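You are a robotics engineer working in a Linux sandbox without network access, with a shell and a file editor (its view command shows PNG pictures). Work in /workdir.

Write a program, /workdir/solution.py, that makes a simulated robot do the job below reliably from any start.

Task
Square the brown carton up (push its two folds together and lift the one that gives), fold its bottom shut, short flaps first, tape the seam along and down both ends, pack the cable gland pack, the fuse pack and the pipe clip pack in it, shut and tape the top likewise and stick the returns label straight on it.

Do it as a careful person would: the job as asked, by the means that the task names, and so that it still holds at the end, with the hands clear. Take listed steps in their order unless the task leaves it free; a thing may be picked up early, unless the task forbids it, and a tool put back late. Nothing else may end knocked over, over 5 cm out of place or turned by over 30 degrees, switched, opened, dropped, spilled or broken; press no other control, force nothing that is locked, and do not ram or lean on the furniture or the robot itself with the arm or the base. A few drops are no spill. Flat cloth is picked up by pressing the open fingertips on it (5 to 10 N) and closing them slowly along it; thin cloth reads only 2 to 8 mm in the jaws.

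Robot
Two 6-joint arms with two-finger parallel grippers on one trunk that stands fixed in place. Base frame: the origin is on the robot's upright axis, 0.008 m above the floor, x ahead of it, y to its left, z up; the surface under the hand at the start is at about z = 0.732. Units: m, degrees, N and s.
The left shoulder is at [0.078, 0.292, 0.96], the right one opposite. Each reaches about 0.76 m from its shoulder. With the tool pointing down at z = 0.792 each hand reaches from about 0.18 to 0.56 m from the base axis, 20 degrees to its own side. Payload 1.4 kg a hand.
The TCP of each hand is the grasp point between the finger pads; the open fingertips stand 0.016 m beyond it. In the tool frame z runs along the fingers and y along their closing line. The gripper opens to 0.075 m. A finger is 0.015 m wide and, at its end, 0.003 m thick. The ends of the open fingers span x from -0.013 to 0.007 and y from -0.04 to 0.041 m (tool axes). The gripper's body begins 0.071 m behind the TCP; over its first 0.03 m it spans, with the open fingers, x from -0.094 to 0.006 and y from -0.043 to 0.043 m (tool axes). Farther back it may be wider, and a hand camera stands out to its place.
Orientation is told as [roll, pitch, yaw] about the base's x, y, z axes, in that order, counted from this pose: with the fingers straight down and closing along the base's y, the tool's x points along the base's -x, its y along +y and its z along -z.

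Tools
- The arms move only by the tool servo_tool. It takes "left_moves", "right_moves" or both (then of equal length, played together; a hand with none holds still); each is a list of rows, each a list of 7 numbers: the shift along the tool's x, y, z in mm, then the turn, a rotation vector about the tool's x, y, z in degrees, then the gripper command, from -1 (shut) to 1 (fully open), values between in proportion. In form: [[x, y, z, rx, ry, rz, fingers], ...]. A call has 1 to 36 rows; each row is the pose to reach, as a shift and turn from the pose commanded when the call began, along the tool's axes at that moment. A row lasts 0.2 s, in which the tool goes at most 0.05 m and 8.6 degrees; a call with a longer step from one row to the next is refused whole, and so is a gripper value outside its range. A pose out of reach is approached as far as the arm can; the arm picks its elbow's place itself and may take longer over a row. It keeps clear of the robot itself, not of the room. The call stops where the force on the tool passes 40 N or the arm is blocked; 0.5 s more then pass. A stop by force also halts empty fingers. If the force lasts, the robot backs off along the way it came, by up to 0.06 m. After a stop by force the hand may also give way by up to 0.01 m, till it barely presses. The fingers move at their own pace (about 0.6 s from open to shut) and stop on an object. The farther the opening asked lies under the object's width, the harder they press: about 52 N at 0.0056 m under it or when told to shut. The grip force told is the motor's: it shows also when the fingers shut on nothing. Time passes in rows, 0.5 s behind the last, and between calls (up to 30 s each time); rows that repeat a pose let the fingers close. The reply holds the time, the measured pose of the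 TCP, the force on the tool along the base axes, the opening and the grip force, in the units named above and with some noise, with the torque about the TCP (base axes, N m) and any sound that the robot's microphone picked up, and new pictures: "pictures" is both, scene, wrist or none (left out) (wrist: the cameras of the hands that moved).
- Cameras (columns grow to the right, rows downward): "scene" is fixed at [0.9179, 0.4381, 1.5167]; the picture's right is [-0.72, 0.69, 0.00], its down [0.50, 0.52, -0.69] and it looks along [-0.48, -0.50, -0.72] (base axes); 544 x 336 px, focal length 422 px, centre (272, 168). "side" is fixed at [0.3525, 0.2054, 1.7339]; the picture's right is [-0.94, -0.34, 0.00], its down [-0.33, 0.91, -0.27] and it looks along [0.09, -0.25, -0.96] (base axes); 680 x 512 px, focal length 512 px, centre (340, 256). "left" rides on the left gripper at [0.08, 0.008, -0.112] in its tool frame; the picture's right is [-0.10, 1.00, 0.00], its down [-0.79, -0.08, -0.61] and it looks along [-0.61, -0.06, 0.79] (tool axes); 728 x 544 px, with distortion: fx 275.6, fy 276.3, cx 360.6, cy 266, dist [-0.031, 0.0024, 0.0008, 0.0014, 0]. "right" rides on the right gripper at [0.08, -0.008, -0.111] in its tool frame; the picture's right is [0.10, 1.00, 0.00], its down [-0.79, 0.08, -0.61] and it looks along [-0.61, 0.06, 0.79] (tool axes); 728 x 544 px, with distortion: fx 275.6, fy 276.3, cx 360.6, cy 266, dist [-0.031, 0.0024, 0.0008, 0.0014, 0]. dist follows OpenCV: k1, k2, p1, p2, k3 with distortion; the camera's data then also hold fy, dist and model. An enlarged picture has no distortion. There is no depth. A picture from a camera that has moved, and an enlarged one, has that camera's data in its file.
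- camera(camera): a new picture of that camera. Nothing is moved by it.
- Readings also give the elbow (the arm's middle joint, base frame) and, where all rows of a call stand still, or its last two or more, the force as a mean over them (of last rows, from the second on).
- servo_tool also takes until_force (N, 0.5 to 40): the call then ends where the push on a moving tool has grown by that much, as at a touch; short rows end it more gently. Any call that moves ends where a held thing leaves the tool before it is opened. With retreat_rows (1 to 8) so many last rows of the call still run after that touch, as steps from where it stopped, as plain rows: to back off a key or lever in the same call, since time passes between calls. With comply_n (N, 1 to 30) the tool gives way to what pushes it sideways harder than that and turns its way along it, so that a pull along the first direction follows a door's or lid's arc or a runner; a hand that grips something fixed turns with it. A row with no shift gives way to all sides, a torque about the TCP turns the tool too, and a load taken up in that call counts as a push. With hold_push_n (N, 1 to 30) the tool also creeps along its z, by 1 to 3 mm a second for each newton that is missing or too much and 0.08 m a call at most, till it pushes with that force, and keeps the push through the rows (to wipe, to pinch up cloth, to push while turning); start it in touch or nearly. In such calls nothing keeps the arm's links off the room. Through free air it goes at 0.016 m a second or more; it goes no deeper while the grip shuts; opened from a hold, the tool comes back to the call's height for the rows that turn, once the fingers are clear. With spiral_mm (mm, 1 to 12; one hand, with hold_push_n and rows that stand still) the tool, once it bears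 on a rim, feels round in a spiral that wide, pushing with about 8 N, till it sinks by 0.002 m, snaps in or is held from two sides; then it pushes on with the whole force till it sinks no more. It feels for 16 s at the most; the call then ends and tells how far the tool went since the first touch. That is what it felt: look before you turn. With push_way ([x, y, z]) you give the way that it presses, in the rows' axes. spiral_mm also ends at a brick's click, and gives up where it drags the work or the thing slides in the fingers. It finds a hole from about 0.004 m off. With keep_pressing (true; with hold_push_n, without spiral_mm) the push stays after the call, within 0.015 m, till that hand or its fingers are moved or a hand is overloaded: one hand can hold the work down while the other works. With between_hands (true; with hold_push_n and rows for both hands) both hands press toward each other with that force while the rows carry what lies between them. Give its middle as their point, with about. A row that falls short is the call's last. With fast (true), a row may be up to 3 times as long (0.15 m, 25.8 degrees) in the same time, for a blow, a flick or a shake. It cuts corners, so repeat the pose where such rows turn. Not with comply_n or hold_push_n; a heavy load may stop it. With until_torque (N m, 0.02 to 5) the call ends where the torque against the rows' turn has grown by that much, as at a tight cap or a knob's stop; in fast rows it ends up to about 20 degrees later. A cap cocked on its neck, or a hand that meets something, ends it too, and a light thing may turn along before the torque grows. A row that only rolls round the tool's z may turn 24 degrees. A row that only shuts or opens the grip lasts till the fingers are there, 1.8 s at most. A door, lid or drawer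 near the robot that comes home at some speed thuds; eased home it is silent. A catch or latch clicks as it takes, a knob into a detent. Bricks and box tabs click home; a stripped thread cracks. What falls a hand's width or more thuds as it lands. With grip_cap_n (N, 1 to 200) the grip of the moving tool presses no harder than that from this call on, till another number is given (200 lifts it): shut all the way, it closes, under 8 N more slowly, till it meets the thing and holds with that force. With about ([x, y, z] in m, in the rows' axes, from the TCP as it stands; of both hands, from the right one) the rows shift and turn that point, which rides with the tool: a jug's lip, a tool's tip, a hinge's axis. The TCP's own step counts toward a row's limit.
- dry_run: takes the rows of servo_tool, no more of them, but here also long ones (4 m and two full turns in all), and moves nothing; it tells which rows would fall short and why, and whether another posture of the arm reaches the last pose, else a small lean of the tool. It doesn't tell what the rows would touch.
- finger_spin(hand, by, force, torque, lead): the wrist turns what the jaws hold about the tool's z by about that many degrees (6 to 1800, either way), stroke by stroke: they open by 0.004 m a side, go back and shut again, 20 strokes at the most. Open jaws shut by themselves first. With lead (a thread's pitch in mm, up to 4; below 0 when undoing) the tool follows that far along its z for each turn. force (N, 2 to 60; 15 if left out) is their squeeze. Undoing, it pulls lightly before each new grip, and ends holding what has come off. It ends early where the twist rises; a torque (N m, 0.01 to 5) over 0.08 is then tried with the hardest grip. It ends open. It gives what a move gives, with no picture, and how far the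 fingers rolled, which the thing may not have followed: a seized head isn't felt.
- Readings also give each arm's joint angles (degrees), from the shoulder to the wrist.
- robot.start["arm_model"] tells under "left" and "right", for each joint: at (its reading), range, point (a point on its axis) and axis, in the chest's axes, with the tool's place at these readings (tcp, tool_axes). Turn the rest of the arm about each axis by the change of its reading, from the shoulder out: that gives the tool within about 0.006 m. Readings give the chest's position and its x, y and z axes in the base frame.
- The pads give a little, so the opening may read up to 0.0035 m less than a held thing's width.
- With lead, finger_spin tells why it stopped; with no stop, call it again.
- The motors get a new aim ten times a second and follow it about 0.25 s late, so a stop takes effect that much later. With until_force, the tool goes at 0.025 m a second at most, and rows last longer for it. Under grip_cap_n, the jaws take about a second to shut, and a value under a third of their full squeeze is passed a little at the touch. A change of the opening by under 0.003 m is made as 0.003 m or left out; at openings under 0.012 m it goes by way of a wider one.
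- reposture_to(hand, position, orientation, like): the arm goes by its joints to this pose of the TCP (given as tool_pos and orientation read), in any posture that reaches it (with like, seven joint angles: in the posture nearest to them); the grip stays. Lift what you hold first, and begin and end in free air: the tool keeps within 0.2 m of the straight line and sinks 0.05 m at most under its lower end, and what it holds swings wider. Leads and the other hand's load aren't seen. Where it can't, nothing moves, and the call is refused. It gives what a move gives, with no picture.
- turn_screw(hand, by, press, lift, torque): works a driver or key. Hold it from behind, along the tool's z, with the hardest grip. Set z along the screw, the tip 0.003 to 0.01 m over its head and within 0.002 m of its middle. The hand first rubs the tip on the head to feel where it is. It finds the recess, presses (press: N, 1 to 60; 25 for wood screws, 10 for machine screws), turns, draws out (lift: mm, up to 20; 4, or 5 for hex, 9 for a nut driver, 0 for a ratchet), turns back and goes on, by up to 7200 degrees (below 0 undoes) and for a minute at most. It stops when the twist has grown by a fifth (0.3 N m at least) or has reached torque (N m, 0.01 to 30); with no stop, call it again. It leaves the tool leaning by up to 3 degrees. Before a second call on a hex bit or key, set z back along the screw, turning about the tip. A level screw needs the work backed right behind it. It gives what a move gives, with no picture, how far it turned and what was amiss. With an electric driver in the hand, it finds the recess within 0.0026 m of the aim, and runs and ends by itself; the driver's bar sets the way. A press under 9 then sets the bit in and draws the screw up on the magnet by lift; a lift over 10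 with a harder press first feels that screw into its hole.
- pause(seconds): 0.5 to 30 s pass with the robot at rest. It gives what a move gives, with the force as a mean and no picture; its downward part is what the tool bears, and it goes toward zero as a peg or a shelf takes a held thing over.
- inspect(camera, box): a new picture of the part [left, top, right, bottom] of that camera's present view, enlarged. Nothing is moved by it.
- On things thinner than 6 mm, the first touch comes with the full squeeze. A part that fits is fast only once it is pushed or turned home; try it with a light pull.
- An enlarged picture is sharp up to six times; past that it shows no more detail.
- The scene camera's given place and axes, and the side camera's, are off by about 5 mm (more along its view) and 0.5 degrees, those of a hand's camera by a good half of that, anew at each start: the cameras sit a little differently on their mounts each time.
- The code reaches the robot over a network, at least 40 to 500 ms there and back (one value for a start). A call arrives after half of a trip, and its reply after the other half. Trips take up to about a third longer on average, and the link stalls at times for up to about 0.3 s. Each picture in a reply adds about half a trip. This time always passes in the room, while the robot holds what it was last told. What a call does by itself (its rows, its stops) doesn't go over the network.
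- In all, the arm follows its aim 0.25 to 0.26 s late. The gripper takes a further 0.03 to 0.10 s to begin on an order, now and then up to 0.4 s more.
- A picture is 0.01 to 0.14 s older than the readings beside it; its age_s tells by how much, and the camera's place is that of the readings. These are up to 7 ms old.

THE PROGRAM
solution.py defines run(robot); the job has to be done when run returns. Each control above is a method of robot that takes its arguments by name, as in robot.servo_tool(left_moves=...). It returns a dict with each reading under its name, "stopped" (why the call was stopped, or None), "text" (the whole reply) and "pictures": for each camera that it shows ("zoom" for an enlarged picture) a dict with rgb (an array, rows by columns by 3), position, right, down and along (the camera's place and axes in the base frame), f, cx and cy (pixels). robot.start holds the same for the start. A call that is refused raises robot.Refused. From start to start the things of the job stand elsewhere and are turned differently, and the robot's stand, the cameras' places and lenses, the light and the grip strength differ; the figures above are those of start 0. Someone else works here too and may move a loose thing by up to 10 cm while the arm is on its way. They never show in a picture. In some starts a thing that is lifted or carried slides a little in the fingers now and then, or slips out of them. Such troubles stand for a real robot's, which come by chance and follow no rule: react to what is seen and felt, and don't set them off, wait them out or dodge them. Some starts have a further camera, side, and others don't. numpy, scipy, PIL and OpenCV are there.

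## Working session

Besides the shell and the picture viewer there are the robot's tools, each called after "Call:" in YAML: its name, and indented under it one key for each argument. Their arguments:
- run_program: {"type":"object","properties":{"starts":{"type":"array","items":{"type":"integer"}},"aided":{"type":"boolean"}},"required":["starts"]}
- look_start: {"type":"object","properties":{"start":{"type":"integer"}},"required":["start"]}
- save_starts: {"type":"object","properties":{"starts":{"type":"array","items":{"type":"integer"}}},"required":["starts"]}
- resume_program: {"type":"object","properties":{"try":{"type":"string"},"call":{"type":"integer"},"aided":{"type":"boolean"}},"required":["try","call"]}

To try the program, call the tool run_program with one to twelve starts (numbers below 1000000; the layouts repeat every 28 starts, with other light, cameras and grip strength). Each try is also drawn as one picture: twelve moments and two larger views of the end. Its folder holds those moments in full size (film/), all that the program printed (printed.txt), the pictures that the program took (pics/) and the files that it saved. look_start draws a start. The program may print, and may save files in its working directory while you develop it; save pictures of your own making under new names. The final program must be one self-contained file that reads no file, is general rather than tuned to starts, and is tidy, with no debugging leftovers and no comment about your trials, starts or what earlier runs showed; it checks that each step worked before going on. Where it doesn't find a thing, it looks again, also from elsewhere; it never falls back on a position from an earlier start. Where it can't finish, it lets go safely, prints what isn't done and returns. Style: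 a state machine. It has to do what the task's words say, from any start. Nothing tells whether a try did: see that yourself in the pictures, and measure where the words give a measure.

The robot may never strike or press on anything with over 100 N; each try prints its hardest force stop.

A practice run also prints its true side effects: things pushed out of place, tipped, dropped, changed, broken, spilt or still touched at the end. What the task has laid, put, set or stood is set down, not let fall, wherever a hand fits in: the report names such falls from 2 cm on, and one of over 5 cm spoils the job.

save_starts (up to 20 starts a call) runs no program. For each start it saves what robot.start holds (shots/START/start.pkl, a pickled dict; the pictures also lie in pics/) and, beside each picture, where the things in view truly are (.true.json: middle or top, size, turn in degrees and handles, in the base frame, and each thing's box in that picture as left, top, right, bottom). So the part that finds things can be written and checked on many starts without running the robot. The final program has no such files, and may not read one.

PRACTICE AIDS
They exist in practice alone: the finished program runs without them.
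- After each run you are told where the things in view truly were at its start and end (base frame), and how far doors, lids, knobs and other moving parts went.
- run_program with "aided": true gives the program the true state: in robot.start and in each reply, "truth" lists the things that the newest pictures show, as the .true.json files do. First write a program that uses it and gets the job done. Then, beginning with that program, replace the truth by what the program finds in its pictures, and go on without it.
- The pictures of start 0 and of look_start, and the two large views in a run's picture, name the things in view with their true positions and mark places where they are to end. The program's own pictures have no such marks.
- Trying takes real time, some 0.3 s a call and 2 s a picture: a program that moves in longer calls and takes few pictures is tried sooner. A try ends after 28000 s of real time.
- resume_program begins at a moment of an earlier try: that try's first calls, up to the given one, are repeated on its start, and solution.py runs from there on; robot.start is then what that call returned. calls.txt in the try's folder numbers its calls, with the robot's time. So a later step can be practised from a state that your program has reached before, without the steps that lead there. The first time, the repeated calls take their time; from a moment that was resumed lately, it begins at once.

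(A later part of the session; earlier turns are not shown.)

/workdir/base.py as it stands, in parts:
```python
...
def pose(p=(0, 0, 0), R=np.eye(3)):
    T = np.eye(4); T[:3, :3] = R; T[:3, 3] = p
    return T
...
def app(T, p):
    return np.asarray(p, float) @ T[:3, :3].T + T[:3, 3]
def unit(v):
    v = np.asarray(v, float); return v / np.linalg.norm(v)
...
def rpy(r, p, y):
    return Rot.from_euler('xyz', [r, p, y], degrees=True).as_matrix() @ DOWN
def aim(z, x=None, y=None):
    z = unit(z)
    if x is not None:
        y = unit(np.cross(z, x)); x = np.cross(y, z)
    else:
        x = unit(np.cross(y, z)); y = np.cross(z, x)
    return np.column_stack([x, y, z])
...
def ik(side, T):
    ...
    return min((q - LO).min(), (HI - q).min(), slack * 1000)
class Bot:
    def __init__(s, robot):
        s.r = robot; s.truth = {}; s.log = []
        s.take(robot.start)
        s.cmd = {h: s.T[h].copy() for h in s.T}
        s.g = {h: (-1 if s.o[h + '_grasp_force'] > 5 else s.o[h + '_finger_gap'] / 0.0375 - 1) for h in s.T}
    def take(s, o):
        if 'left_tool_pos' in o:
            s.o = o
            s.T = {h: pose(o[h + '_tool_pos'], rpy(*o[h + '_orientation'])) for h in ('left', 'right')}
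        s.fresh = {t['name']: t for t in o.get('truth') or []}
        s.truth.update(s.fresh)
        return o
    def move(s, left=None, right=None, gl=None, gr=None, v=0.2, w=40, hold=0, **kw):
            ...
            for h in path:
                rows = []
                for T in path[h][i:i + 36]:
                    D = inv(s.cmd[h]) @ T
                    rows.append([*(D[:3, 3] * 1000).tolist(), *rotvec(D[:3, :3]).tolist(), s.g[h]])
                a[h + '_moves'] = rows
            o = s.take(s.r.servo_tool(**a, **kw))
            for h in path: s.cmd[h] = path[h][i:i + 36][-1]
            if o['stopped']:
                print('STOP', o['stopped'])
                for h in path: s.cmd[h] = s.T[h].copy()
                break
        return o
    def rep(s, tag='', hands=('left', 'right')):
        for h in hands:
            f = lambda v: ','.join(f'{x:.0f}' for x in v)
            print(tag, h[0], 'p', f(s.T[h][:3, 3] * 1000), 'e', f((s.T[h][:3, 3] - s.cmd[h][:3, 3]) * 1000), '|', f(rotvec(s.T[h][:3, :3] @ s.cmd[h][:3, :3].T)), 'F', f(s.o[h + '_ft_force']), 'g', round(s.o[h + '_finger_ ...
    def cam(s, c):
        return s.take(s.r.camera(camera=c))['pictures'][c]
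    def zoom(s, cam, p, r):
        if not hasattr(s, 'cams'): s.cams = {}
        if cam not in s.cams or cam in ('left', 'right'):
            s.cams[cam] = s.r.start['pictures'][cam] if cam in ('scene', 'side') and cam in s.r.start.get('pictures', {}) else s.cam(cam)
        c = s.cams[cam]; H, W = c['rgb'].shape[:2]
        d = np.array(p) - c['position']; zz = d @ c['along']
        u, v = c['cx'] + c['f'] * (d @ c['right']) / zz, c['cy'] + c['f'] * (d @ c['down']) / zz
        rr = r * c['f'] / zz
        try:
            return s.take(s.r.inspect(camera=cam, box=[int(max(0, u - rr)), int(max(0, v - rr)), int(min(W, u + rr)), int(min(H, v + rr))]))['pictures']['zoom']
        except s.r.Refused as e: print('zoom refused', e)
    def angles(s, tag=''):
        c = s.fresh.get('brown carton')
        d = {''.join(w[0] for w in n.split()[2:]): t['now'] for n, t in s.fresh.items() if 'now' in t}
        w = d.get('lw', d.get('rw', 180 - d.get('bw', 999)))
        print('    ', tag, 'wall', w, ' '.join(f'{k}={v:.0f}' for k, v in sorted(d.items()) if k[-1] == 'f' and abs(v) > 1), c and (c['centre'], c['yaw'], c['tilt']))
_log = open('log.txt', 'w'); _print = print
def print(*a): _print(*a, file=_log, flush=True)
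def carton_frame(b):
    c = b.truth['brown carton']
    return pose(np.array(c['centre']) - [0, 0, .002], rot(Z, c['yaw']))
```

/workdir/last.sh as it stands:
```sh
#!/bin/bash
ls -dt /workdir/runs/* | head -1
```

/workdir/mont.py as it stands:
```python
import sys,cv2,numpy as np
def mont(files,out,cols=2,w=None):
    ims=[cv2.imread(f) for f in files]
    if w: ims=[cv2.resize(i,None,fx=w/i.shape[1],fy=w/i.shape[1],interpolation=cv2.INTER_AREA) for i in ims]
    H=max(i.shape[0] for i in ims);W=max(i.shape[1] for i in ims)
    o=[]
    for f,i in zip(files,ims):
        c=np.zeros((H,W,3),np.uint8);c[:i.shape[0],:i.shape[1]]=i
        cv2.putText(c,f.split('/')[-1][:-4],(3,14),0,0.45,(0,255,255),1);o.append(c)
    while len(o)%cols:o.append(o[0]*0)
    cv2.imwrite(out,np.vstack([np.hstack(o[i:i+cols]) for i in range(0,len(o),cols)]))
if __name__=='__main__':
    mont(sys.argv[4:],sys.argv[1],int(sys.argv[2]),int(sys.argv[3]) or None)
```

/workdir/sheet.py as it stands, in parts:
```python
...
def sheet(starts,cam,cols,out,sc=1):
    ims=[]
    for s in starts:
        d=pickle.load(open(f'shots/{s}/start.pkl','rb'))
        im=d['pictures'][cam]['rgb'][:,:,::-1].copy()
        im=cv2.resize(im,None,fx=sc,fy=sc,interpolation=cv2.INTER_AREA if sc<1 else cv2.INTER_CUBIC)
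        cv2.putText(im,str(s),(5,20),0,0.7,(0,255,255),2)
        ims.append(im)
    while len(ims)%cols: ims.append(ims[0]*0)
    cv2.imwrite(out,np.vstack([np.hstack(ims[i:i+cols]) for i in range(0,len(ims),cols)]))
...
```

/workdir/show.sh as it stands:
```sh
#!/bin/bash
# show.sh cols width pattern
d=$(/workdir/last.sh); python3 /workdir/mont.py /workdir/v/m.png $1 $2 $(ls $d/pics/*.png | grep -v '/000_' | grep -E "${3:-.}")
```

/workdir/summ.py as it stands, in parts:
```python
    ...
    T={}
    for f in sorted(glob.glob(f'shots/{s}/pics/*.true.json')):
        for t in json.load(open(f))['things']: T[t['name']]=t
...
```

```bash
cd /workdir; cat $(./last.sh)/log.txt ; ./show.sh 3 480
```

```text
 l p 480,54,787 e 4,-3,47 | -2,0,0 F -10,5,17 g 0.0
 r p 471,-365,752 e 3,-2,8 | -1,-1,0 F -1,-0,4 g 0.0
-0.005 l p 477,38,756 e 2,-2,12 | -1,-1,-0 F -4,1,2 g 0.0
-0.005 r p 471,-358,754 e 3,-13,4 | -1,-1,-1 F 3,-5,3 g 0.0
      wall 2.0  ([0.476, -0.08, 0.74], -91.0, 0)
-0.02 l p 477,27,756 e 2,3,11 | -1,-0,0 F -3,2,3 g 0.0
-0.02 r p 472,-348,753 e 3,-18,3 | -2,-1,-1 F 1,-5,3 g 0.0
      wall 2.0  ([0.476, -0.082, 0.74], -91.0, 0)
5 r p 468,-336,754 e -1,-11,-8 | -2,-0,0 F 4,-3,-2 g 0.0
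      wall 2.0  ([0.475, -0.068, 0.74], -91.0, 0)
10 r p 467,-334,762 e -2,-10,-10 | -3,0,0 F -0,-1,-2 g 0.0
      wall 2.0  ([0.475, -0.066, 0.742], -92.0, 1)
20 r p 467,-333,779 e -2,-14,-15 | -3,0,-0 F -0,-3,-2 g 0.0
      wall 2.0  ([0.475, -0.066, 0.747], -92.0, 4)
30 r p 468,-330,798 e -0,-20,-14 | -5,-0,0 F 0,-3,-1 g 0.0
      wall 2.0  ([0.475, -0.065, 0.753], -91.0, 7)
45 r p 470,-323,818 e 1,-31,-19 | -7,-1,0 F 1,-8,-0 g 0.0
      wall 2.0  ([0.477, -0.06, 0.759], -91.0, 10)
60 r p 477,-315,833 e 7,-48,-23 | -10,-3,-0 F 2,-12,1 g 0.0
      wall 2.0  ([0.479, -0.056, 0.764], -90.0, 13)
75 r p 479,-259,858 e 9,-21,-9 | -5,-3,0 F 2,-3,2 g 0.0
      wall 2.0  ([0.482, -0.047, 0.785], -89.0, 24)
90 r p 475,-224,871 e 4,-17,1 | -1,-1,-1 F 4,-10,3 g 0.0
      wall 2.0  ([0.482, -0.046, 0.792], -89.0, 29)
!! out of reach right -7.6 (array([-15.116,  52.836,  39.545,  95.634,  60.994, -16.193]), np.float64(0.013006211812074842))
      wall 2.0 ftf=1 ([0.48, -0.067, 0.744], -90.0, 3)
      wall 2.0 ftf=1 ([0.48, -0.067, 0.744], -90.0, 2)
```

View /workdir/v/m.png

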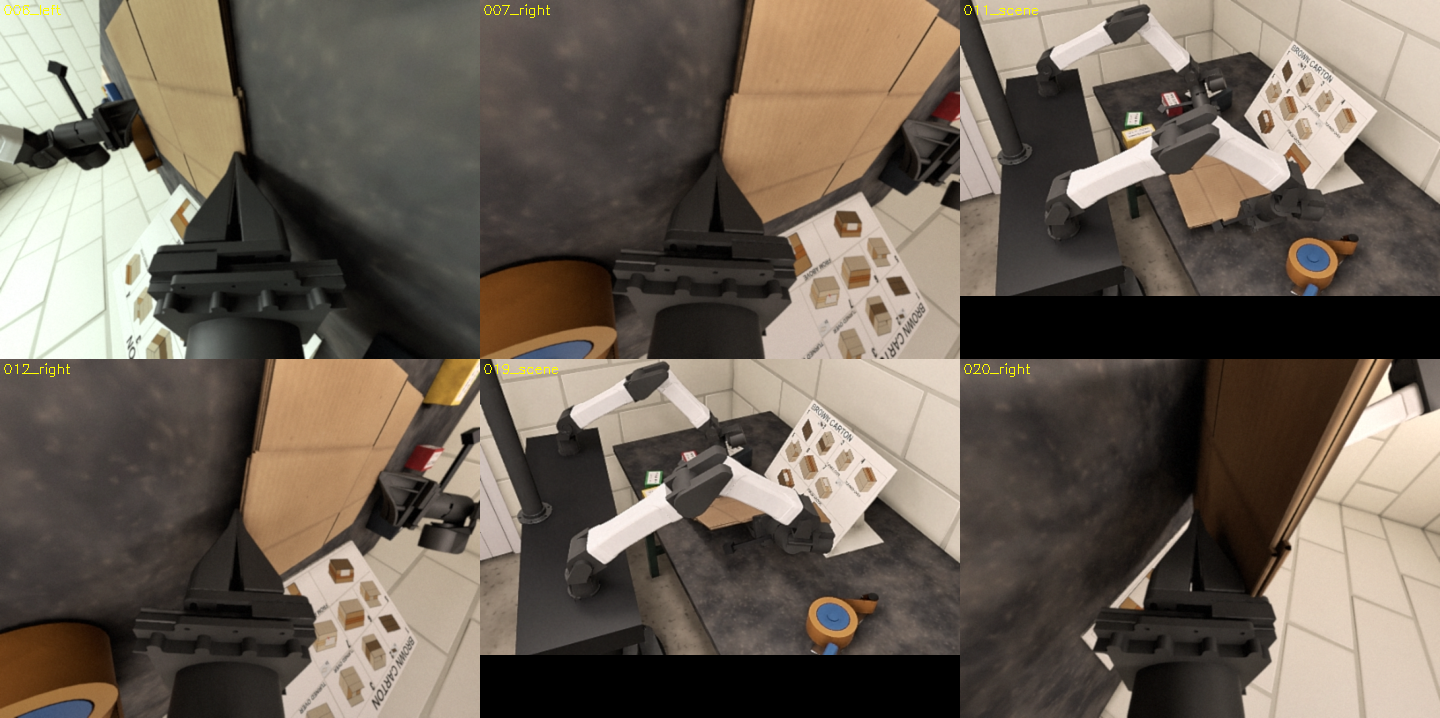

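```bash
cd /workdir; cat > top.py <<'E'
import pickle,cv2,numpy as np,json,glob
def proj(c,P):
    d=P-c['position']; z=d@c['along']
    return c['cx']+c['f']*(d@c['right'])/z, c['cy']+c['f']*(d@c['down'])/z
res=0.0038
xs=np.arange(1.0,0.1,-res); ys=np.arange(0.65,-0.8,-res)
ims=[]
for s in range(28):
    d=pickle.load(open(f'shots/{s}/start.pkl','rb'))
    T={t['name']:t for f in glob.glob(f'shots/{s}/pics/*.true.json') for t in json.load(open(f))['things']}
    z=T['fuse pack']['foot_top_z'][0]
    P=np.stack([*np.meshgrid(xs,ys,indexing='ij'),np.full((len(xs),len(ys)),z)],-1)
    out=np.zeros(P.shape,np.uint8)
    for cam in ('scene','side'):
        c=d['pictures'][cam]; u,v=proj(c,P); H,W=c['rgb'].shape[:2]
        im=cv2.remap(c['rgb'][:,:,::-1],u.astype('f4'),v.astype('f4'),cv2.INTER_LINEAR)
        ok=(u>0)&(v>0)&(u<W-1)&(v<H-1); out[ok]=im[ok]
    px=lambda x,y:(int((0.65-y)/res),int((1-x)/res))
    for y in (0.3,-0.3): cv2.circle(out,px(0.06,y),int(0.486/res),(0,255,0),1)
    cv2.line(out,px(0.1,0),px(1,0),(255,255,0),1)
    cv2.putText(out,str(s),(5,20),0,0.7,(0,255,255),2); ims.append(out)
cv2.imwrite('v/m.png',np.vstack([np.hstack(ims[i:i+4]) for i in range(0,28,4)]))
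E
python3 top.py
```

```text
(no output)
```

View /workdir/v/m.png

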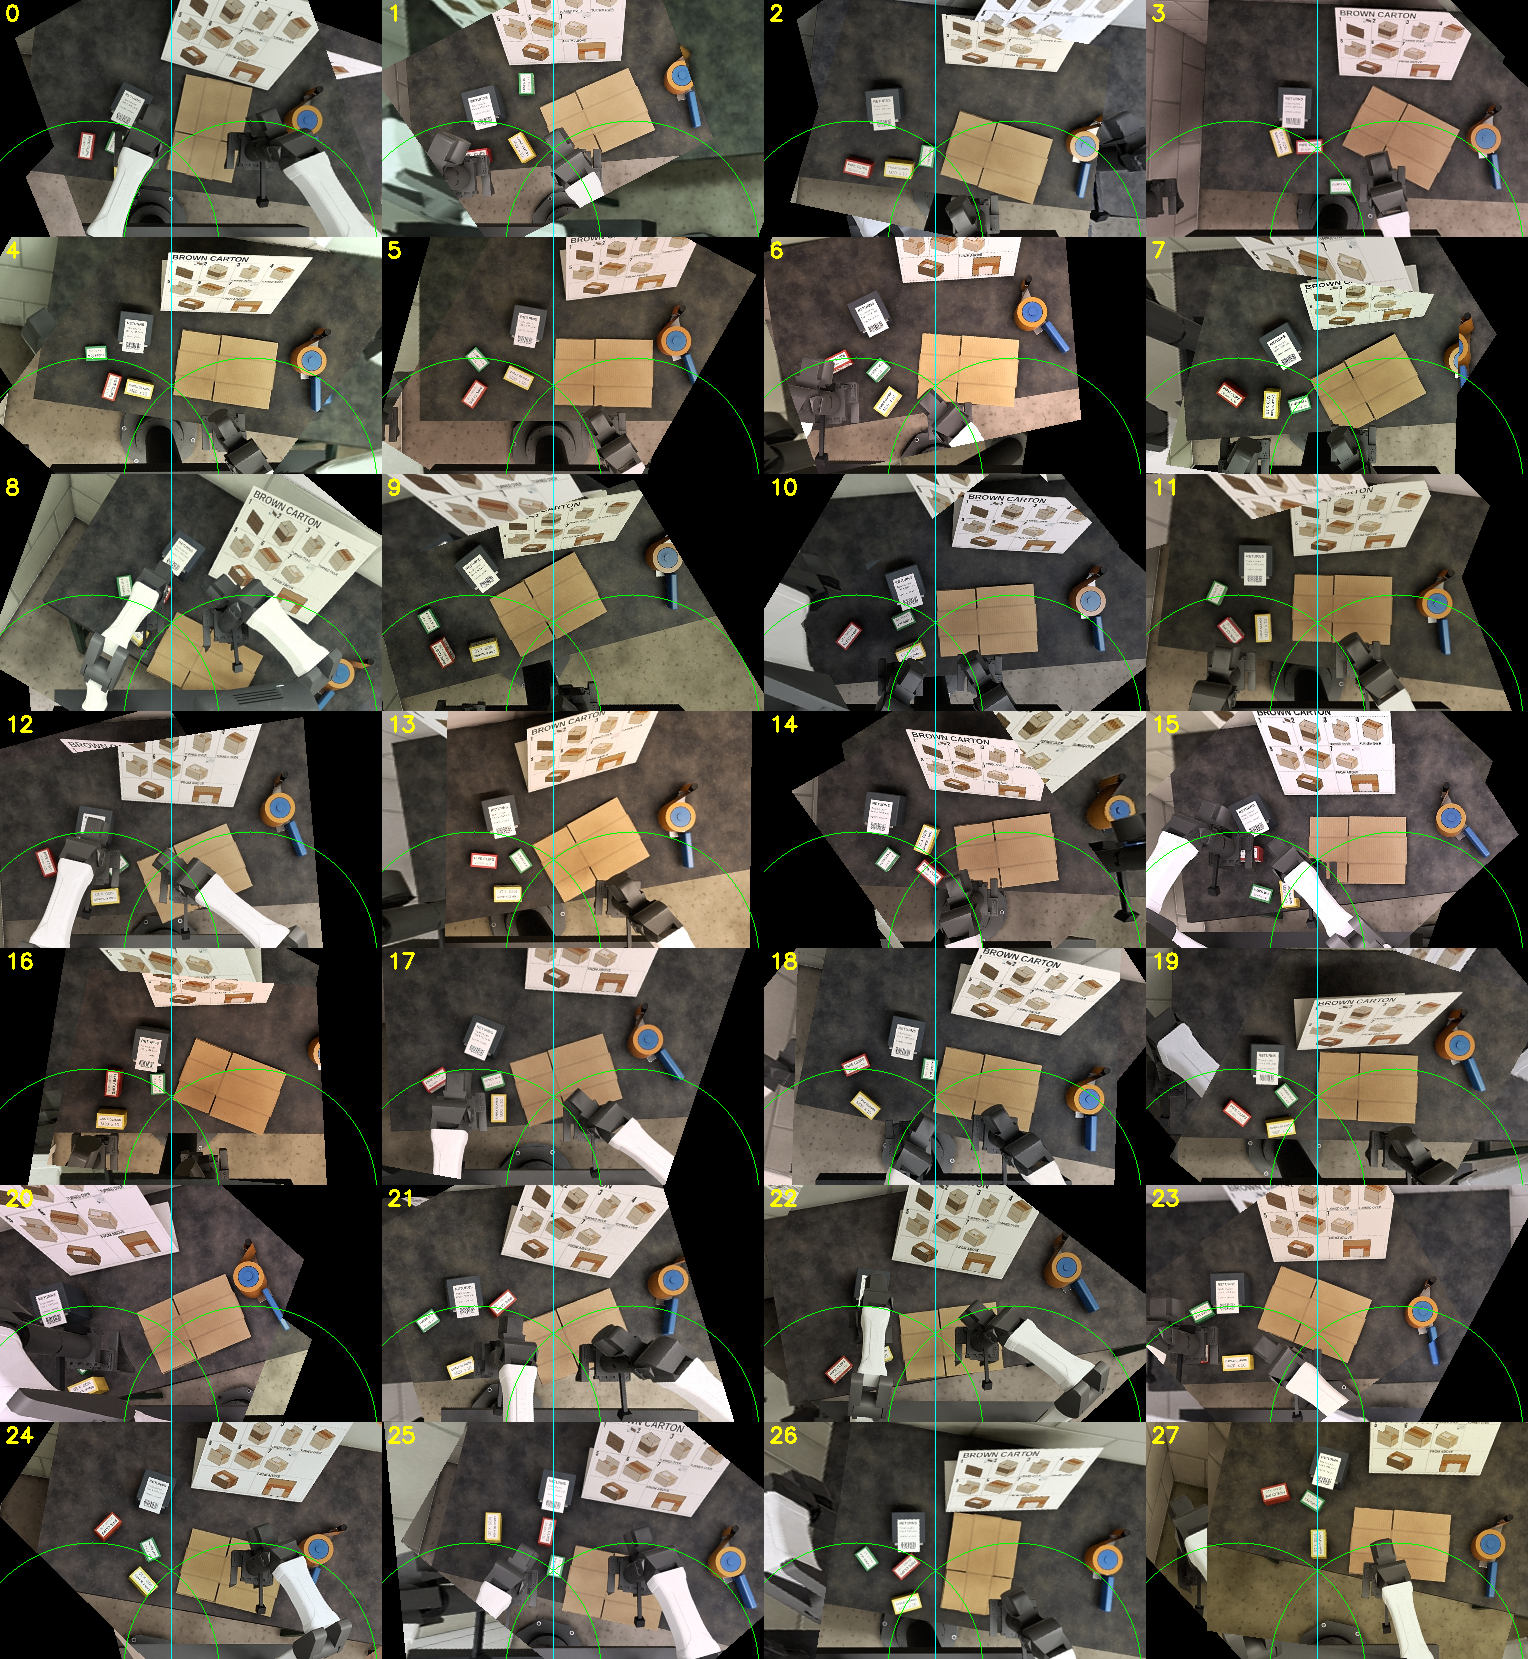

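```bash
cd /workdir; python3 - <<'E'
s=open('base.py').read()
s=s.replace("class Bot:",'''def chain(side, q):
    s = 1 if side == 'left' else -1
    q = np.radians(q); az = -s * q[0]
    e = np.array([np.cos(az), np.sin(az), 0]); n = np.array([-e[1], e[0], 0])
    d = lambda a: np.sin(a) * e + np.cos(a) * Z
    p1 = np.array([0.06, 0.3 * s, 0.96]); p2 = p1 + 0.02 * e
    p3 = p2 + 0.264 * d(q[1]); p4 = p3 + 0.2522 * d(q[1] + q[2] - np.radians(13.76))
    phi = q[1] + q[2] + q[3]; W = p4 + 0.074 * d(phi); a5 = d(phi - np.pi / 2)
    t = s * (q[4] - np.pi / 2); z = np.cos(t) * d(phi) + np.sin(t) * n
    x = -(np.cos(q[5]) * a5 - s * np.sin(q[5]) * np.cross(z, a5))
    R = np.column_stack([x, np.cross(z, x), z])
    return pose(W + R @ [0.0441, 0, 0.1664], R), np.array([p1, p2, p3, p4, W, W]), np.array([-s * Z, n, n, n, s * a5, -s * z])
KP = np.array([80, 80, 80, 10, 10, 10.])
def press(side, T, F, at=(0, 0, 0.016)):
    q, _ = ik(side, T)
    T0, P, A = chain(side, q)
    tau = np.cross(A, app(T, at) - P) @ np.asarray(F, float)
    return chain(side, q + np.degrees(tau / KP))[0]
class Bot:''')
s=s.replace("""            if o['stopped']:
                print('STOP'""","""            s.log.append(({h: s.cmd[h].copy() for h in s.cmd}, {k: v for k, v in o.items() if k != 'pictures'})); pickle.dump(s.log[-1], _pk); _pk.flush()
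            if o['stopped']:
                print('STOP'""")
s=s.replace("_log = open","_pk = open('log.pkl', 'wb'); _log = open")
open('base.py','w').write(s)
exec(s)
for h in ('left','right'):
    T=pose([.4,.1,.8],rpy(20,-30,40)); print=_print
    print(abs(chain(h,ik(h,T)[0])[0]-T).max(), press(h,T,[0,5,0])[:3,3])
    q=ik(h,T)[0]; T0,P,A=chain(h,q)
    print([np.round((chain(h,q+0.01*np.eye(6)[i])[0][:3,3]-T0[:3,3])/np.radians(.01)-np.cross(A[i],T0[:3,3]-P[i]),3).tolist() for i in range(6)])
E
cat > e2.py <<'E'
def run(robot):
    b = Bot(robot)
    C = carton_frame(b); cx = C[:3, 0]
    def tip(p, R): return C @ pose(np.array(p) - R @ [-0.003, 0, 0.016], R)
    t = np.radians(20)
    RL = aim([np.sin(t), 0, -np.cos(t)], x=[0, -1, 0])
    t = np.radians(40)
    RR = aim([-np.sin(t), 0, -np.cos(t)], x=[0, -1, 0])
    b.move(left=tip([-0.13, 0, 0.12], RL), right=tip([0.275, 0, 0.12], RR), gl=0, gr=0)
    b.move(left=tip([-0.125, 0, -0.008], RL), right=tip([0.275, 0, -0.008], RR), v=0.1); b.rep()
    for f in (5, 10, 15, 20, 25):
        b.move(left=press('left', tip([-0.114, 0, 0], RL), f * cx - 3 * Z), right=press('right', tip([0.264, 0, 0], RR), -f * cx - 2 * Z), v=0.05); b.rep(f); b.angles()
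    for a in (5, 10, 15, 20, 30):
        r = 0.152
        b.move(right=press('right', tip([0.112 + r * np.cos(np.radians(a)), 0, r * np.sin(np.radians(a))], RR), -f * cx + 2 * Z), v=0.05); b.rep(a, ['right']); b.angles()
    b.cam('scene'); b.cam('right'); b.cam('left')
E
cat base.py e2.py > solution.py
```

```text
3.3306690738754696e-16 [0.394 0.128 0.805]
[[-0.0, 0.0, 0.0], [-0.0, 0.0, 0.0], [-0.0, 0.0, 0.0], [0.0, -0.0, 0.0], [0.0, -0.0, 0.0], [0.0, 0.0, 0.0]]
1.1102230246251565e-16 [0.401 0.129 0.819]
[[-0.0, -0.0, 0.0], [-0.0, -0.0, 0.0], [-0.0, -0.0, 0.0], [-0.0, -0.0, 0.0], [-0.0, -0.0, 0.0], [0.0, 0.0, 0.0]]
```

Call:
run_program:
  starts: [22]
  aided: true

```text
start 22: the program ran to its end; ended at 19 s after 15 calls; force stops 1, the hardest at 72 N; side effects: pk carton left is still touched; pk carton right is still touched; picture: runs/008_start22/film.png
truly, at the start (base frame, m): brown carton middle [0.388, 0.018, 0.744], turned -83.0 degrees; cable gland pack middle [0.334, 0.222, 0.762], turned -67.0 degrees; brown carton inside top [0.344, 0.013, 0.821], turned -83.0 degrees; fuse pack middle [0.437, 0.199, 0.752], turned -172.0 degrees; pipe clip pack middle [0.287, 0.366, 0.761], turned -46.0 degrees; returns label middle [0.553, 0.252, 0.817], turned -97.0 degrees; brown carton front bottom flap middle [0.3, 0.008, 0.744], turned to 0.0 degrees (shut 90.0, open 0.0); brown carton left bottom flap middle [0.299, 0.043, 0.751], turned to 0.0 degrees (shut 90.0, open 0.0); brown carton back bottom flap middle [0.318, -0.141, 0.753], turned to 0.0 degrees (shut 90.0, open 0.0); brown carton right bottom flap middle [0.326, -0.176, 0.747], turned to -0.0 degrees (shut 90.0, open 0.0); brown carton left wall middle [0.384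, 0.053, 0.751], turned to 2.0 degrees (shut 90.0, open 0.0); brown carton back wall middle [0.406, -0.13, 0.753], turned to 178.0 degrees (shut 90.0, open 0.0); brown carton right wall middle [0.411, -0.166, 0.747], turned to 2.0 degrees (shut 90.0, open 0.0); brown carton front top flap middle [0.476, 0.029, 0.744], turned to 0.0 degrees (shut 90.0, open 0.0); brown carton left top flap middle [0.468, 0.064, 0.751], turned to 0.0 degrees (shut 90.0, open 0.0); brown carton back top flap middle [0.494, -0.12, 0.753], turned to 0.0 degrees (shut 90.0, open 0.0)
truly, at the end (base frame, m): brown carton middle [0.391, 0.002, 0.794], turned -82.0 degrees; cable gland pack middle [0.334, 0.222, 0.762], turned -67.0 degrees; brown carton inside top [0.341, 0.03, 0.862], turned -82.0 degrees; fuse pack middle [0.437, 0.199, 0.752], turned -172.0 degrees; pipe clip pack middle [0.287, 0.366, 0.761], turned -46.0 degrees; returns label middle [0.553, 0.252, 0.817], turned -97.0 degrees; brown carton right wall middle [0.414, -0.158, 0.884], turned to 4.8 degrees (shut 90.0, open 0.0); brown carton back wall middle [0.409, -0.122, 0.877], turned to 175.2 degrees (shut 90.0, open 0.0); brown carton left wall middle [0.385, 0.038, 0.787], turned to 4.8 degrees (shut 90.0, open 0.0); brown carton right bottom flap middle [0.33, -0.17, 0.884], turned to -0.0 degrees (shut 90.0, open 0.0); brown carton right top flap middle [0.498, -0.146, 0.884], turned to -0.0 degrees (shut 90.0, open 0.0); brown carton back bottom flap middle [0.321, -0.135, 0.877], turned to 0.0 degrees (shut 90.0, open 0.0); brown carton left top flap middle [0.469, 0.05, 0.787], turned to 0.0 degrees (shut 90.0, open 0.0); brown carton left bottom flap middle [0.301, 0.025, 0.787], turned to 0.0 degrees (shut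 90.0, open 0.0); brown carton back top flap middle [0.497, -0.109, 0.876], turned to 0.0 degrees (shut 90.0, open 0.0); brown carton front top flap middle [0.478, 0.015, 0.794], turned to 0.2 degrees (shut 90.0, open 0.0)
truly, parts that move: brown carton front bottom flap turns from 90 (shut) to 0 (open) degrees: 0 at the start, 0 to 0 on the way, -0 at the end; brown carton left bottom flap turns from 90 (shut) to 0 (open) degrees: 0 at the start, 0 to 0 on the way, 0 at the end; brown carton back bottom flap turns from 90 (shut) to 0 (open) degrees: 0 at the start, 0 to 0 on the way, 0 at the end; brown carton right bottom flap turns from 90 (shut) to 0 (open) degrees: -0 at the start, -0 to -0 on the way, -0 at the end; brown carton left wall turns from 90 (shut) to 0 (open) degrees: 2 at the start, 2 to 4.8 on the way, 4.8 at the end; brown carton back wall turns from 90 (shut) to 0 (open) degrees: 178 at the start, 175.2 to 178 on the way, 175.2 at the end; brown carton right wall turns from 90 (shut) to 0 (open) degrees: 2 at the start, 2 to 4.8 on the way, 4.8 at the end; brown carton front top flap turns from 90 (shut) to 0 (open) degrees: 0 at the start, 0 to 0.2 on the way, 0.2 at the end
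```

```bash
cd /workdir; cat $(./last.sh)/log.txt ; ./show.sh 3 480
```

```text
 l p 374,148,756 e 4,1,7 | 0,-1,-0 F -1,2,8 g 0.0
 r p 422,-266,754 e 2,-1,8 | -0,-1,-0 F -2,-2,4 g 0.0
5 l p 373,130,759 e -3,11,-0 | 2,0,0 F -1,4,0 g 0.0
5 r p 416,-248,756 e 4,-10,0 | -2,-1,0 F 4,-4,3 g 0.0
      wall 2.0  ([0.388, 0.018, 0.744], -83.0, 0)
10 l p 374,129,759 e -9,31,-11 | 7,2,1 F -2,8,2 g 0.0
10 r p 415,-247,755 e 10,-27,-8 | -5,-3,0 F -0,-8,2 g 0.0
      wall 2.0  ([0.388, 0.018, 0.744], -83.0, 0)
15 l p 374,128,760 e -15,51,-23 | 12,3,2 F -4,14,3 g 0.0
15 r p 415,-246,756 e 16,-43,-17 | -9,-6,1 F 3,-13,1 g 0.0
      wall 2.0  ([0.388, 0.018, 0.744], -83.0, 0)
20 l p 375,127,760 e -18,70,-37 | 17,5,4 F -6,18,1 g 0.0
20 r p 415,-244,756 e 22,-57,-27 | -13,-8,1 F -0,-18,0 g 0.0
      wall 2.0  ([0.388, 0.018, 0.744], -83.0, 0)
25 l p 375,126,760 e -20,87,-51 | 22,5,6 F -3,22,1 g 0.0
25 r p 414,-243,756 e 27,-71,-37 | -16,-11,2 F 2,-22,1 g 0.0
      wall 2.0  ([0.388, 0.018, 0.744], -83.0, 0)
5 r p 413,-243,771 e 24,-75,-51 | -18,-11,3 F 5,-23,-1 g 0.0
      wall 2.0  ([0.388, 0.018, 0.748], -83.0, 2)
10 r p 411,-242,787 e 21,-76,-48 | -18,-10,3 F 3,-24,0 g 0.0
      wall 2.0  ([0.387, 0.018, 0.753], -84.0, 5)
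15 r p 410,-240,804 e 20,-76,-44 | -18,-10,2 F 2,-24,1 g 0.0
      wall 2.0  ([0.387, 0.018, 0.758], -84.0, 7)
20 r p 410,-237,819 e 20,-78,-41 | -17,-9,2 F 3,-25,2 g 0.0
      wall 2.0  ([0.387, 0.019, 0.763], -84.0, 10)
STOP stopped in row 3 (right hand): the force on the tool passed its limit at 72 N (the readings are from after the stop); the commanded pose is now the measured one
30 r p 406,-192,864 e 0,0,0 | 0,0,0 F 0,0,0 g 0.0
      wall 4.8  ([0.391, 0.002, 0.794], -82.0, 27)
```

View /workdir/v/m.png

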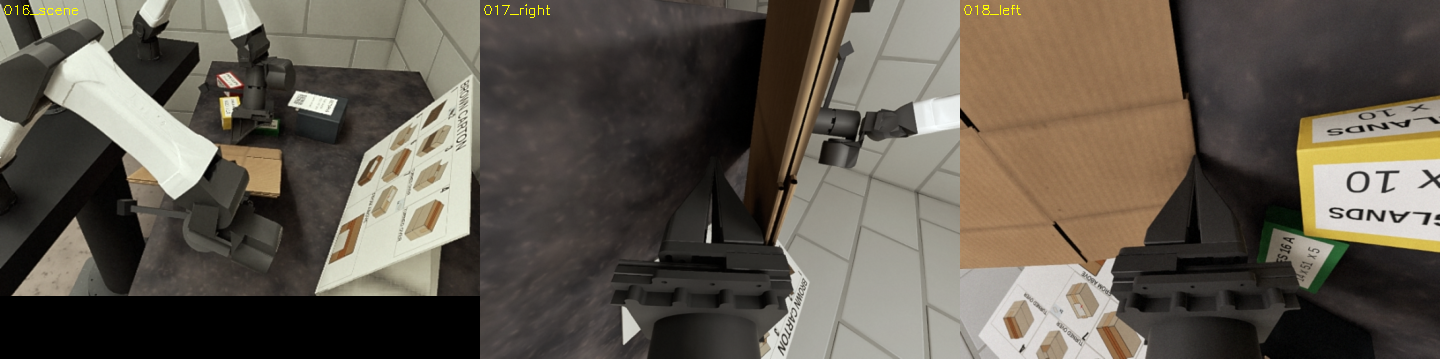

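```bash
cd /workdir
cat > e2.py <<'E'
def run(robot):
    b = Bot(robot)
    def tip(p, R): return C @ pose(np.array(p) - R @ [-0.003, 0, 0.016], R)
    for tl, tr, lift in ((8, 8, 'r'), (8, 8, 'l'), (20, 0, 'r'), (20, 0, 'l'), (0, 20, 'l'), (20, 20, 'l'), (12, 5, 'r')):
        print('==', tl, tr, lift)
        C = carton_frame(b); cx = C[:3, 0]
        t = np.radians(tl); RL = aim([np.sin(t), 0, -np.cos(t)], x=[0, -1, 0])
        t = np.radians(tr); RR = aim([-np.sin(t), 0, -np.cos(t)], x=[0, -1, 0])
        b.move(left=tip([-0.125, 0, 0.04], RL), right=tip([0.275, 0, 0.04], RR), gl=0, gr=0)
        b.move(left=tip([-0.125, 0, -0.006], RL), right=tip([0.275, 0, -0.006], RR), v=0.1)
        for f, h in ((5, 0), (20, 0), (20, 0.01), (20, 0.02), (20, 0.035), (20, 0), (0, 0)):
            hl, hr = (h, 0) if lift == 'l' else (0, h)
            b.move(left=press('left', tip([-0.114, 0, hl], RL), f * cx + (1 if hl else -2) * Z), right=press('right', tip([0.264, 0, hr], RR), -f * cx + (1 if hr else -2) * Z), v=0.1)
            if f == 20: b.angles(h)
            w = b.truth['brown carton left wall']['now']
            if w > 8: b.rep(); b.cam('scene'); return
        b.move(left=tip([-0.13, 0, 0.005], RL), right=tip([0.28, 0, 0.005], RR))
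E
cat base.py e2.py > solution.py
```

```text
(no output)
```

Call:
run_program:
  starts: [22]
  aided: true

```text
start 22: the program ran to its end; ended at 82 s after 67 calls; force stops 0; side effects: pk carton is still touched; pk carton right is still touched; pk carton back is still touched; pk carton left is still touched; picture: runs/009_start22/film.png
truly, at the start (base frame, m): brown carton middle [0.388, 0.018, 0.744], turned -83.0 degrees; cable gland pack middle [0.334, 0.222, 0.762], turned -67.0 degrees; brown carton inside top [0.344, 0.013, 0.821], turned -83.0 degrees; fuse pack middle [0.437, 0.199, 0.752], turned -172.0 degrees; pipe clip pack middle [0.287, 0.366, 0.761], turned -46.0 degrees; returns label middle [0.553, 0.252, 0.817], turned -97.0 degrees; brown carton front bottom flap middle [0.3, 0.008, 0.744], turned to 0.0 degrees (shut 90.0, open 0.0); brown carton left bottom flap middle [0.299, 0.043, 0.751], turned to 0.0 degrees (shut 90.0, open 0.0); brown carton back bottom flap middle [0.318, -0.141, 0.753], turned to 0.0 degrees (shut 90.0, open 0.0); brown carton right bottom flap middle [0.326, -0.176, 0.747], turned to -0.0 degrees (shut 90.0, open 0.0); brown carton left wall middle [0.384, 0.053, 0.751], turned to 2.0 degrees (shut 90.0, open 0.0); brown carton back wall middle [0.406, -0.13, 0.753], turned to 178.0 degrees (shut 90.0, open 0.0); brown carton right wall middle [0.411, -0.166, 0.747], turned to 2.0 degrees (shut 90.0, open 0.0); brown carton front top flap middle [0.476, 0.029, 0.744], turned to 0.0 degrees (shut 90.0, open 0.0); brown carton left top flap middle [0.468, 0.064, 0.751], turned to 0.0 degrees (shut 90.0, open 0.0); brown carton back top flap middle [0.494, -0.12, 0.753], turned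 to 0.0 degrees (shut 90.0, open 0.0)
truly, at the end (base frame, m): brown carton middle [0.391, 0.015, 0.744], turned -86.0 degrees; cable gland pack middle [0.334, 0.222, 0.762], turned -67.0 degrees; brown carton inside top [0.346, 0.012, 0.821], turned -86.0 degrees; fuse pack middle [0.437, 0.199, 0.752], turned -172.0 degrees; pipe clip pack middle [0.287, 0.366, 0.761], turned -46.0 degrees; returns label middle [0.553, 0.252, 0.817], turned -97.0 degrees; brown carton left wall middle [0.388, 0.051, 0.76], turned to 8.6 degrees (shut 90.0, open 0.0); brown carton right wall middle [0.405, -0.169, 0.755], turned to 8.6 degrees (shut 90.0, open 0.0); brown carton back wall middle [0.402, -0.133, 0.77], turned to 171.4 degrees (shut 90.0, open 0.0); brown carton left bottom flap middle [0.303, 0.045, 0.76], turned to 0.0 degrees (shut 90.0, open 0.0); brown carton right bottom flap middle [0.32, -0.175, 0.755], turned to 0.1 degrees (shut 90.0, open 0.0); brown carton left top flap middle [0.473, 0.058, 0.759], turned to 0.0 degrees (shut 90.0, open 0.0); brown carton right top flap middle [0.49, -0.162, 0.755], turned to 0.1 degrees (shut 90.0, open 0.0); brown carton back bottom flap middle [0.314, -0.14, 0.77], turned to 0.0 degrees (shut 90.0, open 0.0); brown carton back top flap middle [0.491, -0.126, 0.77], turned to -0.0 degrees (shut 90.0, open 0.0); brown carton front bottom flap middle [0.302, 0.008, 0.745], turned to 0.2 degrees (shut 90.0, open 0.0)
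truly, parts that move: brown carton front bottom flap turns from 90 (shut) to 0 (open) degrees: 0 at the start, 0 to 0.2 on the way, 0.2 at the end; brown carton left bottom flap turns from 90 (shut) to 0 (open) degrees: 0 at the start, 0 to 0 on the way, 0 at the end; brown carton back bottom flap turns from 90 (shut) to 0 (open) degrees: 0 at the start, 0 to 0 on the way, 0 at the end; brown carton right bottom flap turns from 90 (shut) to 0 (open) degrees: -0 at the start, -0 to 0.1 on the way, 0.1 at the end; brown carton left wall turns from 90 (shut) to 0 (open) degrees: 2 at the start, 2 to 8.6 on the way, 8.6 at the end; brown carton back wall turns from 90 (shut) to 0 (open) degrees: 178 at the start, 171.4 to 178 on the way, 171.4 at the end; brown carton right wall turns from 90 (shut) to 0 (open) degrees: 2 at the start, 2 to 8.6 on the way, 8.6 at the end; brown carton front top flap turns from 90 (shut) to 0 (open) degrees: 0 at the start, 0 to 0.2 on the way, 0.2 at the end
```

```bash
cd /workdir; cat $(./last.sh)/log.txt
```

```text
== 8 8 r
     0 wall 2.0  ([0.39, 0.018, 0.744], -84.0, 0)
     0.01 wall 2.0  ([0.389, 0.018, 0.745], -84.0, 0)
     0.02 wall 2.0  ([0.389, 0.017, 0.748], -84.0, 2)
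     0.035 wall 2.0  ([0.39, 0.017, 0.753], -84.0, 5)
     0 wall 2.0  ([0.39, 0.017, 0.744], -84.0, 0)
== 8 8 l
     0 wall 2.0  ([0.392, 0.017, 0.744], -84.0, 0)
     0.01 wall 2.0  ([0.392, 0.017, 0.746], -84.0, 1)
     0.02 wall 2.0  ([0.391, 0.017, 0.754], -84.0, 2)
     0.035 wall 2.0  ([0.392, 0.017, 0.766], -85.0, 5)
     0 wall 2.2  ([0.393, 0.017, 0.745], -85.0, 0)
== 20 0 r
     0 wall 2.0  ([0.392, 0.017, 0.744], -84.0, 0)
     0.01 wall 2.0  ([0.391, 0.017, 0.745], -85.0, 0)
     0.02 wall 2.0  ([0.391, 0.017, 0.749], -85.0, 2)
     0.035 wall 2.0  ([0.392, 0.017, 0.754], -84.0, 5)
     0 wall 2.0  ([0.392, 0.019, 0.744], -84.0, 0)
== 20 0 l
     0 wall 2.0  ([0.389, 0.018, 0.744], -84.0, 0)
     0.01 wall 2.0  ([0.389, 0.018, 0.747], -84.0, 1)
     0.02 wall 2.0  ([0.39, 0.018, 0.755], -84.0, 2)
     0.035 wall 2.0  ([0.391, 0.018, 0.767], -84.0, 5)
     0 wall 2.0  ([0.393, 0.018, 0.746], -84.0, 1)
== 0 20 l
     0 wall 2.0  ([0.389, 0.016, 0.744], -84.0, 0)
     0.01 wall 2.0  ([0.389, 0.016, 0.745], -84.0, 0)
     0.02 wall 2.0  ([0.389, 0.016, 0.755], -84.0, 2)
     0.035 wall 2.0  ([0.39, 0.015, 0.766], -85.0, 5)
     0 wall 2.0  ([0.391, 0.016, 0.747], -85.0, 1)
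== 20 20 l
     0 wall 2.0  ([0.39, 0.016, 0.745], -85.0, 0)
     0.01 wall 2.0  ([0.39, 0.016, 0.748], -85.0, 1)
     0.02 wall 2.0  ([0.391, 0.016, 0.756], -85.0, 3)
     0.035 wall 2.0  ([0.393, 0.015, 0.768], -85.0, 5)
     0 wall 2.0  ([0.394, 0.016, 0.746], -86.0, 1)
== 12 5 r
     0 wall 2.1  ([0.391, 0.015, 0.744], -85.0, 0)
     0.01 wall 3.6  ([0.391, 0.015, 0.745], -86.0, 0)
     0.02 wall 8.6  ([0.391, 0.015, 0.744], -86.0, 0)
 l p 382,122,759 e -20,83,-38 | 19,5,3 F -5,17,-2 g 0.0
 r p 409,-238,777 e 12,-81,-21 | -18,-4,-0 F 2,-18,-1 g 0.0
```

```bash
cd /workdir; cat > e2.py <<'E'
def square(b, robot):
    def tip(p, t, gap, s):
        t = np.radians(t); R = aim([s * np.sin(t), 0, -np.cos(t)], x=[0, -1, 0])
        return C @ pose(np.array(p) - R @ [0, s * (gap / 2 + 0.003), 0.016], R)
    C = carton_frame(b); cx = C[:3, 0]
    tl, tr, gl, gr = 20, 25, 0.004, 0.015
    b.move(left=tip([-0.12, 0, 0.1], tl, gl, 1), right=tip([0.27, 0, 0.1], tr, gr, -1), gl=gl, gr=gr)
    b.move(left=tip([-0.12, 0, -0.002], tl, gl, 1), right=tip([0.27, 0, 0.003], tr, gr, -1), v=0.1); b.rep()
    for f, h in ((6, 0), (10, 0), (10, 0.02), (14, 0.025), (18, 0.03)):
        b.move(left=press('left', tip([-0.112, 0, 0.004], tl, gl, 1), f * cx - 3 * Z), right=press('right', tip([0.262, 0, h + 0.009], tr, gr, -1), -f * cx + (1 if h else -3) * Z), v=0.1)
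        b.angles((f, h)); b.rep()
        if b.truth['brown carton left wall']['now'] > 6: break
    else:
        b.cam('left'); b.cam('right'); return
    for a, f in ((15, 8), (25, 5), (40, 3), (55, 3), (70, 3), (85, 3), (100, 3)):
        r = 0.15; u = np.array([np.cos(np.radians(a)), 0, np.sin(np.radians(a))]); sh = 0.06 * min(1, a / 70)
        p = np.array([0.112, 0, 0.004]) + r * u + 0.004 * np.array([u[2], 0, -u[0]])
        d = C[:3, :3] @ unit(p - [-0.112, 0, 0])
        b.move(left=press('left', tip([-0.112 + sh, 0, 0.004], max(tl, a - 55), gl, 1), f * cx - 1 * Z), right=press('right', tip(p + [sh, 0, 0], tr + 0.4 * a, gr, -1), -f * d), v=0.1); b.rep(a); b.angles()
        if a in (40, 100): b.cam('right'); b.cam('left'); b.zoom('side', C[:3, 3], 0.3)
    b.move(right=tip([0.27, 0, 0.18], 60, gr, -1), v=0.1); b.angles()
    b.take(robot.pause(seconds=10)); b.angles()
def run(robot):
    b = Bot(robot); square(b, robot)
E
cat base.py e2.py > solution.py
```

```text
(no output)
```

Call:
run_program:
  starts: [22]
  aided: true

```text
start 22: the program ran to its end; ended at 10 s after 9 calls; force stops 0; side effects: none; picture: runs/010_start22/film.png
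truly, at the start (base frame, m): brown carton middle [0.388, 0.018, 0.744], turned -83.0 degrees; cable gland pack middle [0.334, 0.222, 0.762], turned -67.0 degrees; brown carton inside top [0.344, 0.013, 0.821], turned -83.0 degrees; fuse pack middle [0.437, 0.199, 0.752], turned -172.0 degrees; pipe clip pack middle [0.287, 0.366, 0.761], turned -46.0 degrees; returns label middle [0.553, 0.252, 0.817], turned -97.0 degrees; brown carton front bottom flap middle [0.3, 0.008, 0.744], turned to 0.0 degrees (shut 90.0, open 0.0); brown carton left bottom flap middle [0.299, 0.043, 0.751], turned to 0.0 degrees (shut 90.0, open 0.0); brown carton back bottom flap middle [0.318, -0.141, 0.753], turned to 0.0 degrees (shut 90.0, open 0.0); brown carton right bottom flap middle [0.326, -0.176, 0.747], turned to -0.0 degrees (shut 90.0, open 0.0); brown carton left wall middle [0.384, 0.053, 0.751], turned to 2.0 degrees (shut 90.0, open 0.0); brown carton back wall middle [0.406, -0.13, 0.753], turned to 178.0 degrees (shut 90.0, open 0.0); brown carton right wall middle [0.411, -0.166, 0.747], turned to 2.0 degrees (shut 90.0, open 0.0); brown carton front top flap middle [0.476, 0.029, 0.744], turned to 0.0 degrees (shut 90.0, open 0.0); brown carton left top flap middle [0.468, 0.064, 0.751], turned to 0.0 degrees (shut 90.0, open 0.0); brown carton back top flap middle [0.494, -0.12, 0.753], turned to 0.0 degrees (shut 90.0, open 0.0)
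truly, at the end (base frame, m): brown carton middle [0.386, 0.038, 0.744], turned -83.0 degrees; cable gland pack middle [0.334, 0.222, 0.762], turned -67.0 degrees; brown carton inside top [0.342, 0.033, 0.821], turned -83.0 degrees; fuse pack middle [0.437, 0.199, 0.752], turned -172.0 degrees; pipe clip pack middle [0.287, 0.366, 0.761], turned -46.0 degrees; returns label middle [0.553, 0.252, 0.817], turned -97.0 degrees; brown carton left wall middle [0.382, 0.073, 0.751], turned to 2.0 degrees (shut 90.0, open 0.0); brown carton right wall middle [0.407, -0.146, 0.747], turned to 2.0 degrees (shut 90.0, open 0.0); brown carton left top flap middle [0.466, 0.082, 0.751], turned to 0.0 degrees (shut 90.0, open 0.0); brown carton back wall middle [0.403, -0.111, 0.753], turned to 178.0 degrees (shut 90.0, open 0.0); brown carton front top flap middle [0.474, 0.048, 0.744], turned to 0.0 degrees (shut 90.0, open 0.0); brown carton left bottom flap middle [0.298, 0.063, 0.751], turned to 0.0 degrees (shut 90.0, open 0.0); brown carton right bottom flap middle [0.323, -0.156, 0.747], turned to -0.0 degrees (shut 90.0, open 0.0); brown carton front bottom flap middle [0.298, 0.028, 0.744], turned to 0.0 degrees (shut 90.0, open 0.0); brown carton back bottom flap middle [0.315, -0.121, 0.753], turned to 0.0 degrees (shut 90.0, open 0.0); brown carton right top flap middle [0.492, -0.136, 0.747], turned to -0.0 degrees (shut 90.0, open 0.0)
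truly, parts that move: brown carton front bottom flap turns from 90 (shut) to 0 (open) degrees: 0 at the start, 0 to 0 on the way, 0 at the end; brown carton left bottom flap turns from 90 (shut) to 0 (open) degrees: 0 at the start, 0 to 0 on the way, 0 at the end; brown carton back bottom flap turns from 90 (shut) to 0 (open) degrees: 0 at the start, 0 to 0 on the way, 0 at the end; brown carton right bottom flap turns from 90 (shut) to 0 (open) degrees: -0 at the start, -0 to -0 on the way, -0 at the end; brown carton left wall turns from 90 (shut) to 0 (open) degrees: 2 at the start, 2 to 2 on the way, 2 at the end; brown carton back wall turns from 90 (shut) to 0 (open) degrees: 178 at the start, 178 to 178 on the way, 178 at the end; brown carton right wall turns from 90 (shut) to 0 (open) degrees: 2 at the start, 2 to 2 on the way, 2 at the end; brown carton front top flap turns from 90 (shut) to 0 (open) degrees: 0 at the start, 0 to 0 on the way, 0 at the end
```

```bash
cd /workdir; cat $(./last.sh)/log.txt ; ./show.sh 3 480
```

```text
 l p 376,139,760 e 3,1,4 | 0,-1,-0 F -1,0,0 g 5.1
 r p 423,-248,768 e 2,-1,4 | -1,-1,-0 F -1,0,1 g 15.2
     (6, 0) wall 2.0  ([0.388, 0.018, 0.744], -83.0, 0)
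 l p 377,125,764 e -4,16,-3 | 3,1,1 F -2,5,3 g 5.1
 r p 420,-235,770 e 9,-18,0 | -3,-2,-0 F 2,-6,3 g 15.6
     (10, 0) wall 2.0  ([0.388, 0.022, 0.744], -83.0, 0)
 l p 378,120,767 e -9,29,-10 | 6,3,2 F -4,3,1 g 5.1
 r p 419,-232,771 e 13,-31,-4 | -6,-3,-0 F 1,-3,0 g 15.6
     (10, 0.02) wall 2.0  ([0.386, 0.038, 0.744], -83.0, 0)
 l p 384,95,775 e -3,4,-1 | 1,0,-0 F -1,1,-1 g 5.1
 r p 403,-197,798 e -4,-1,-8 | -1,1,0 F 1,-1,-1 g 15.2
     (14, 0.025) wall 2.0  ([0.386, 0.038, 0.744], -83.0, 0)
 l p 388,78,783 e -3,4,-3 | 1,1,-0 F -2,1,0 g 5.1
 r p 401,-183,811 e -1,-2,-7 | -1,0,0 F 1,-0,-2 g 15.2
     (18, 0.03) wall 2.0  ([0.386, 0.038, 0.744], -83.0, 0)
 l p 391,62,792 e -4,4,-5 | 1,1,-0 F -1,1,-0 g 5.1
 r p 394,-168,823 e -3,-2,-8 | -1,1,0 F -1,-0,-2 g 15.2
```

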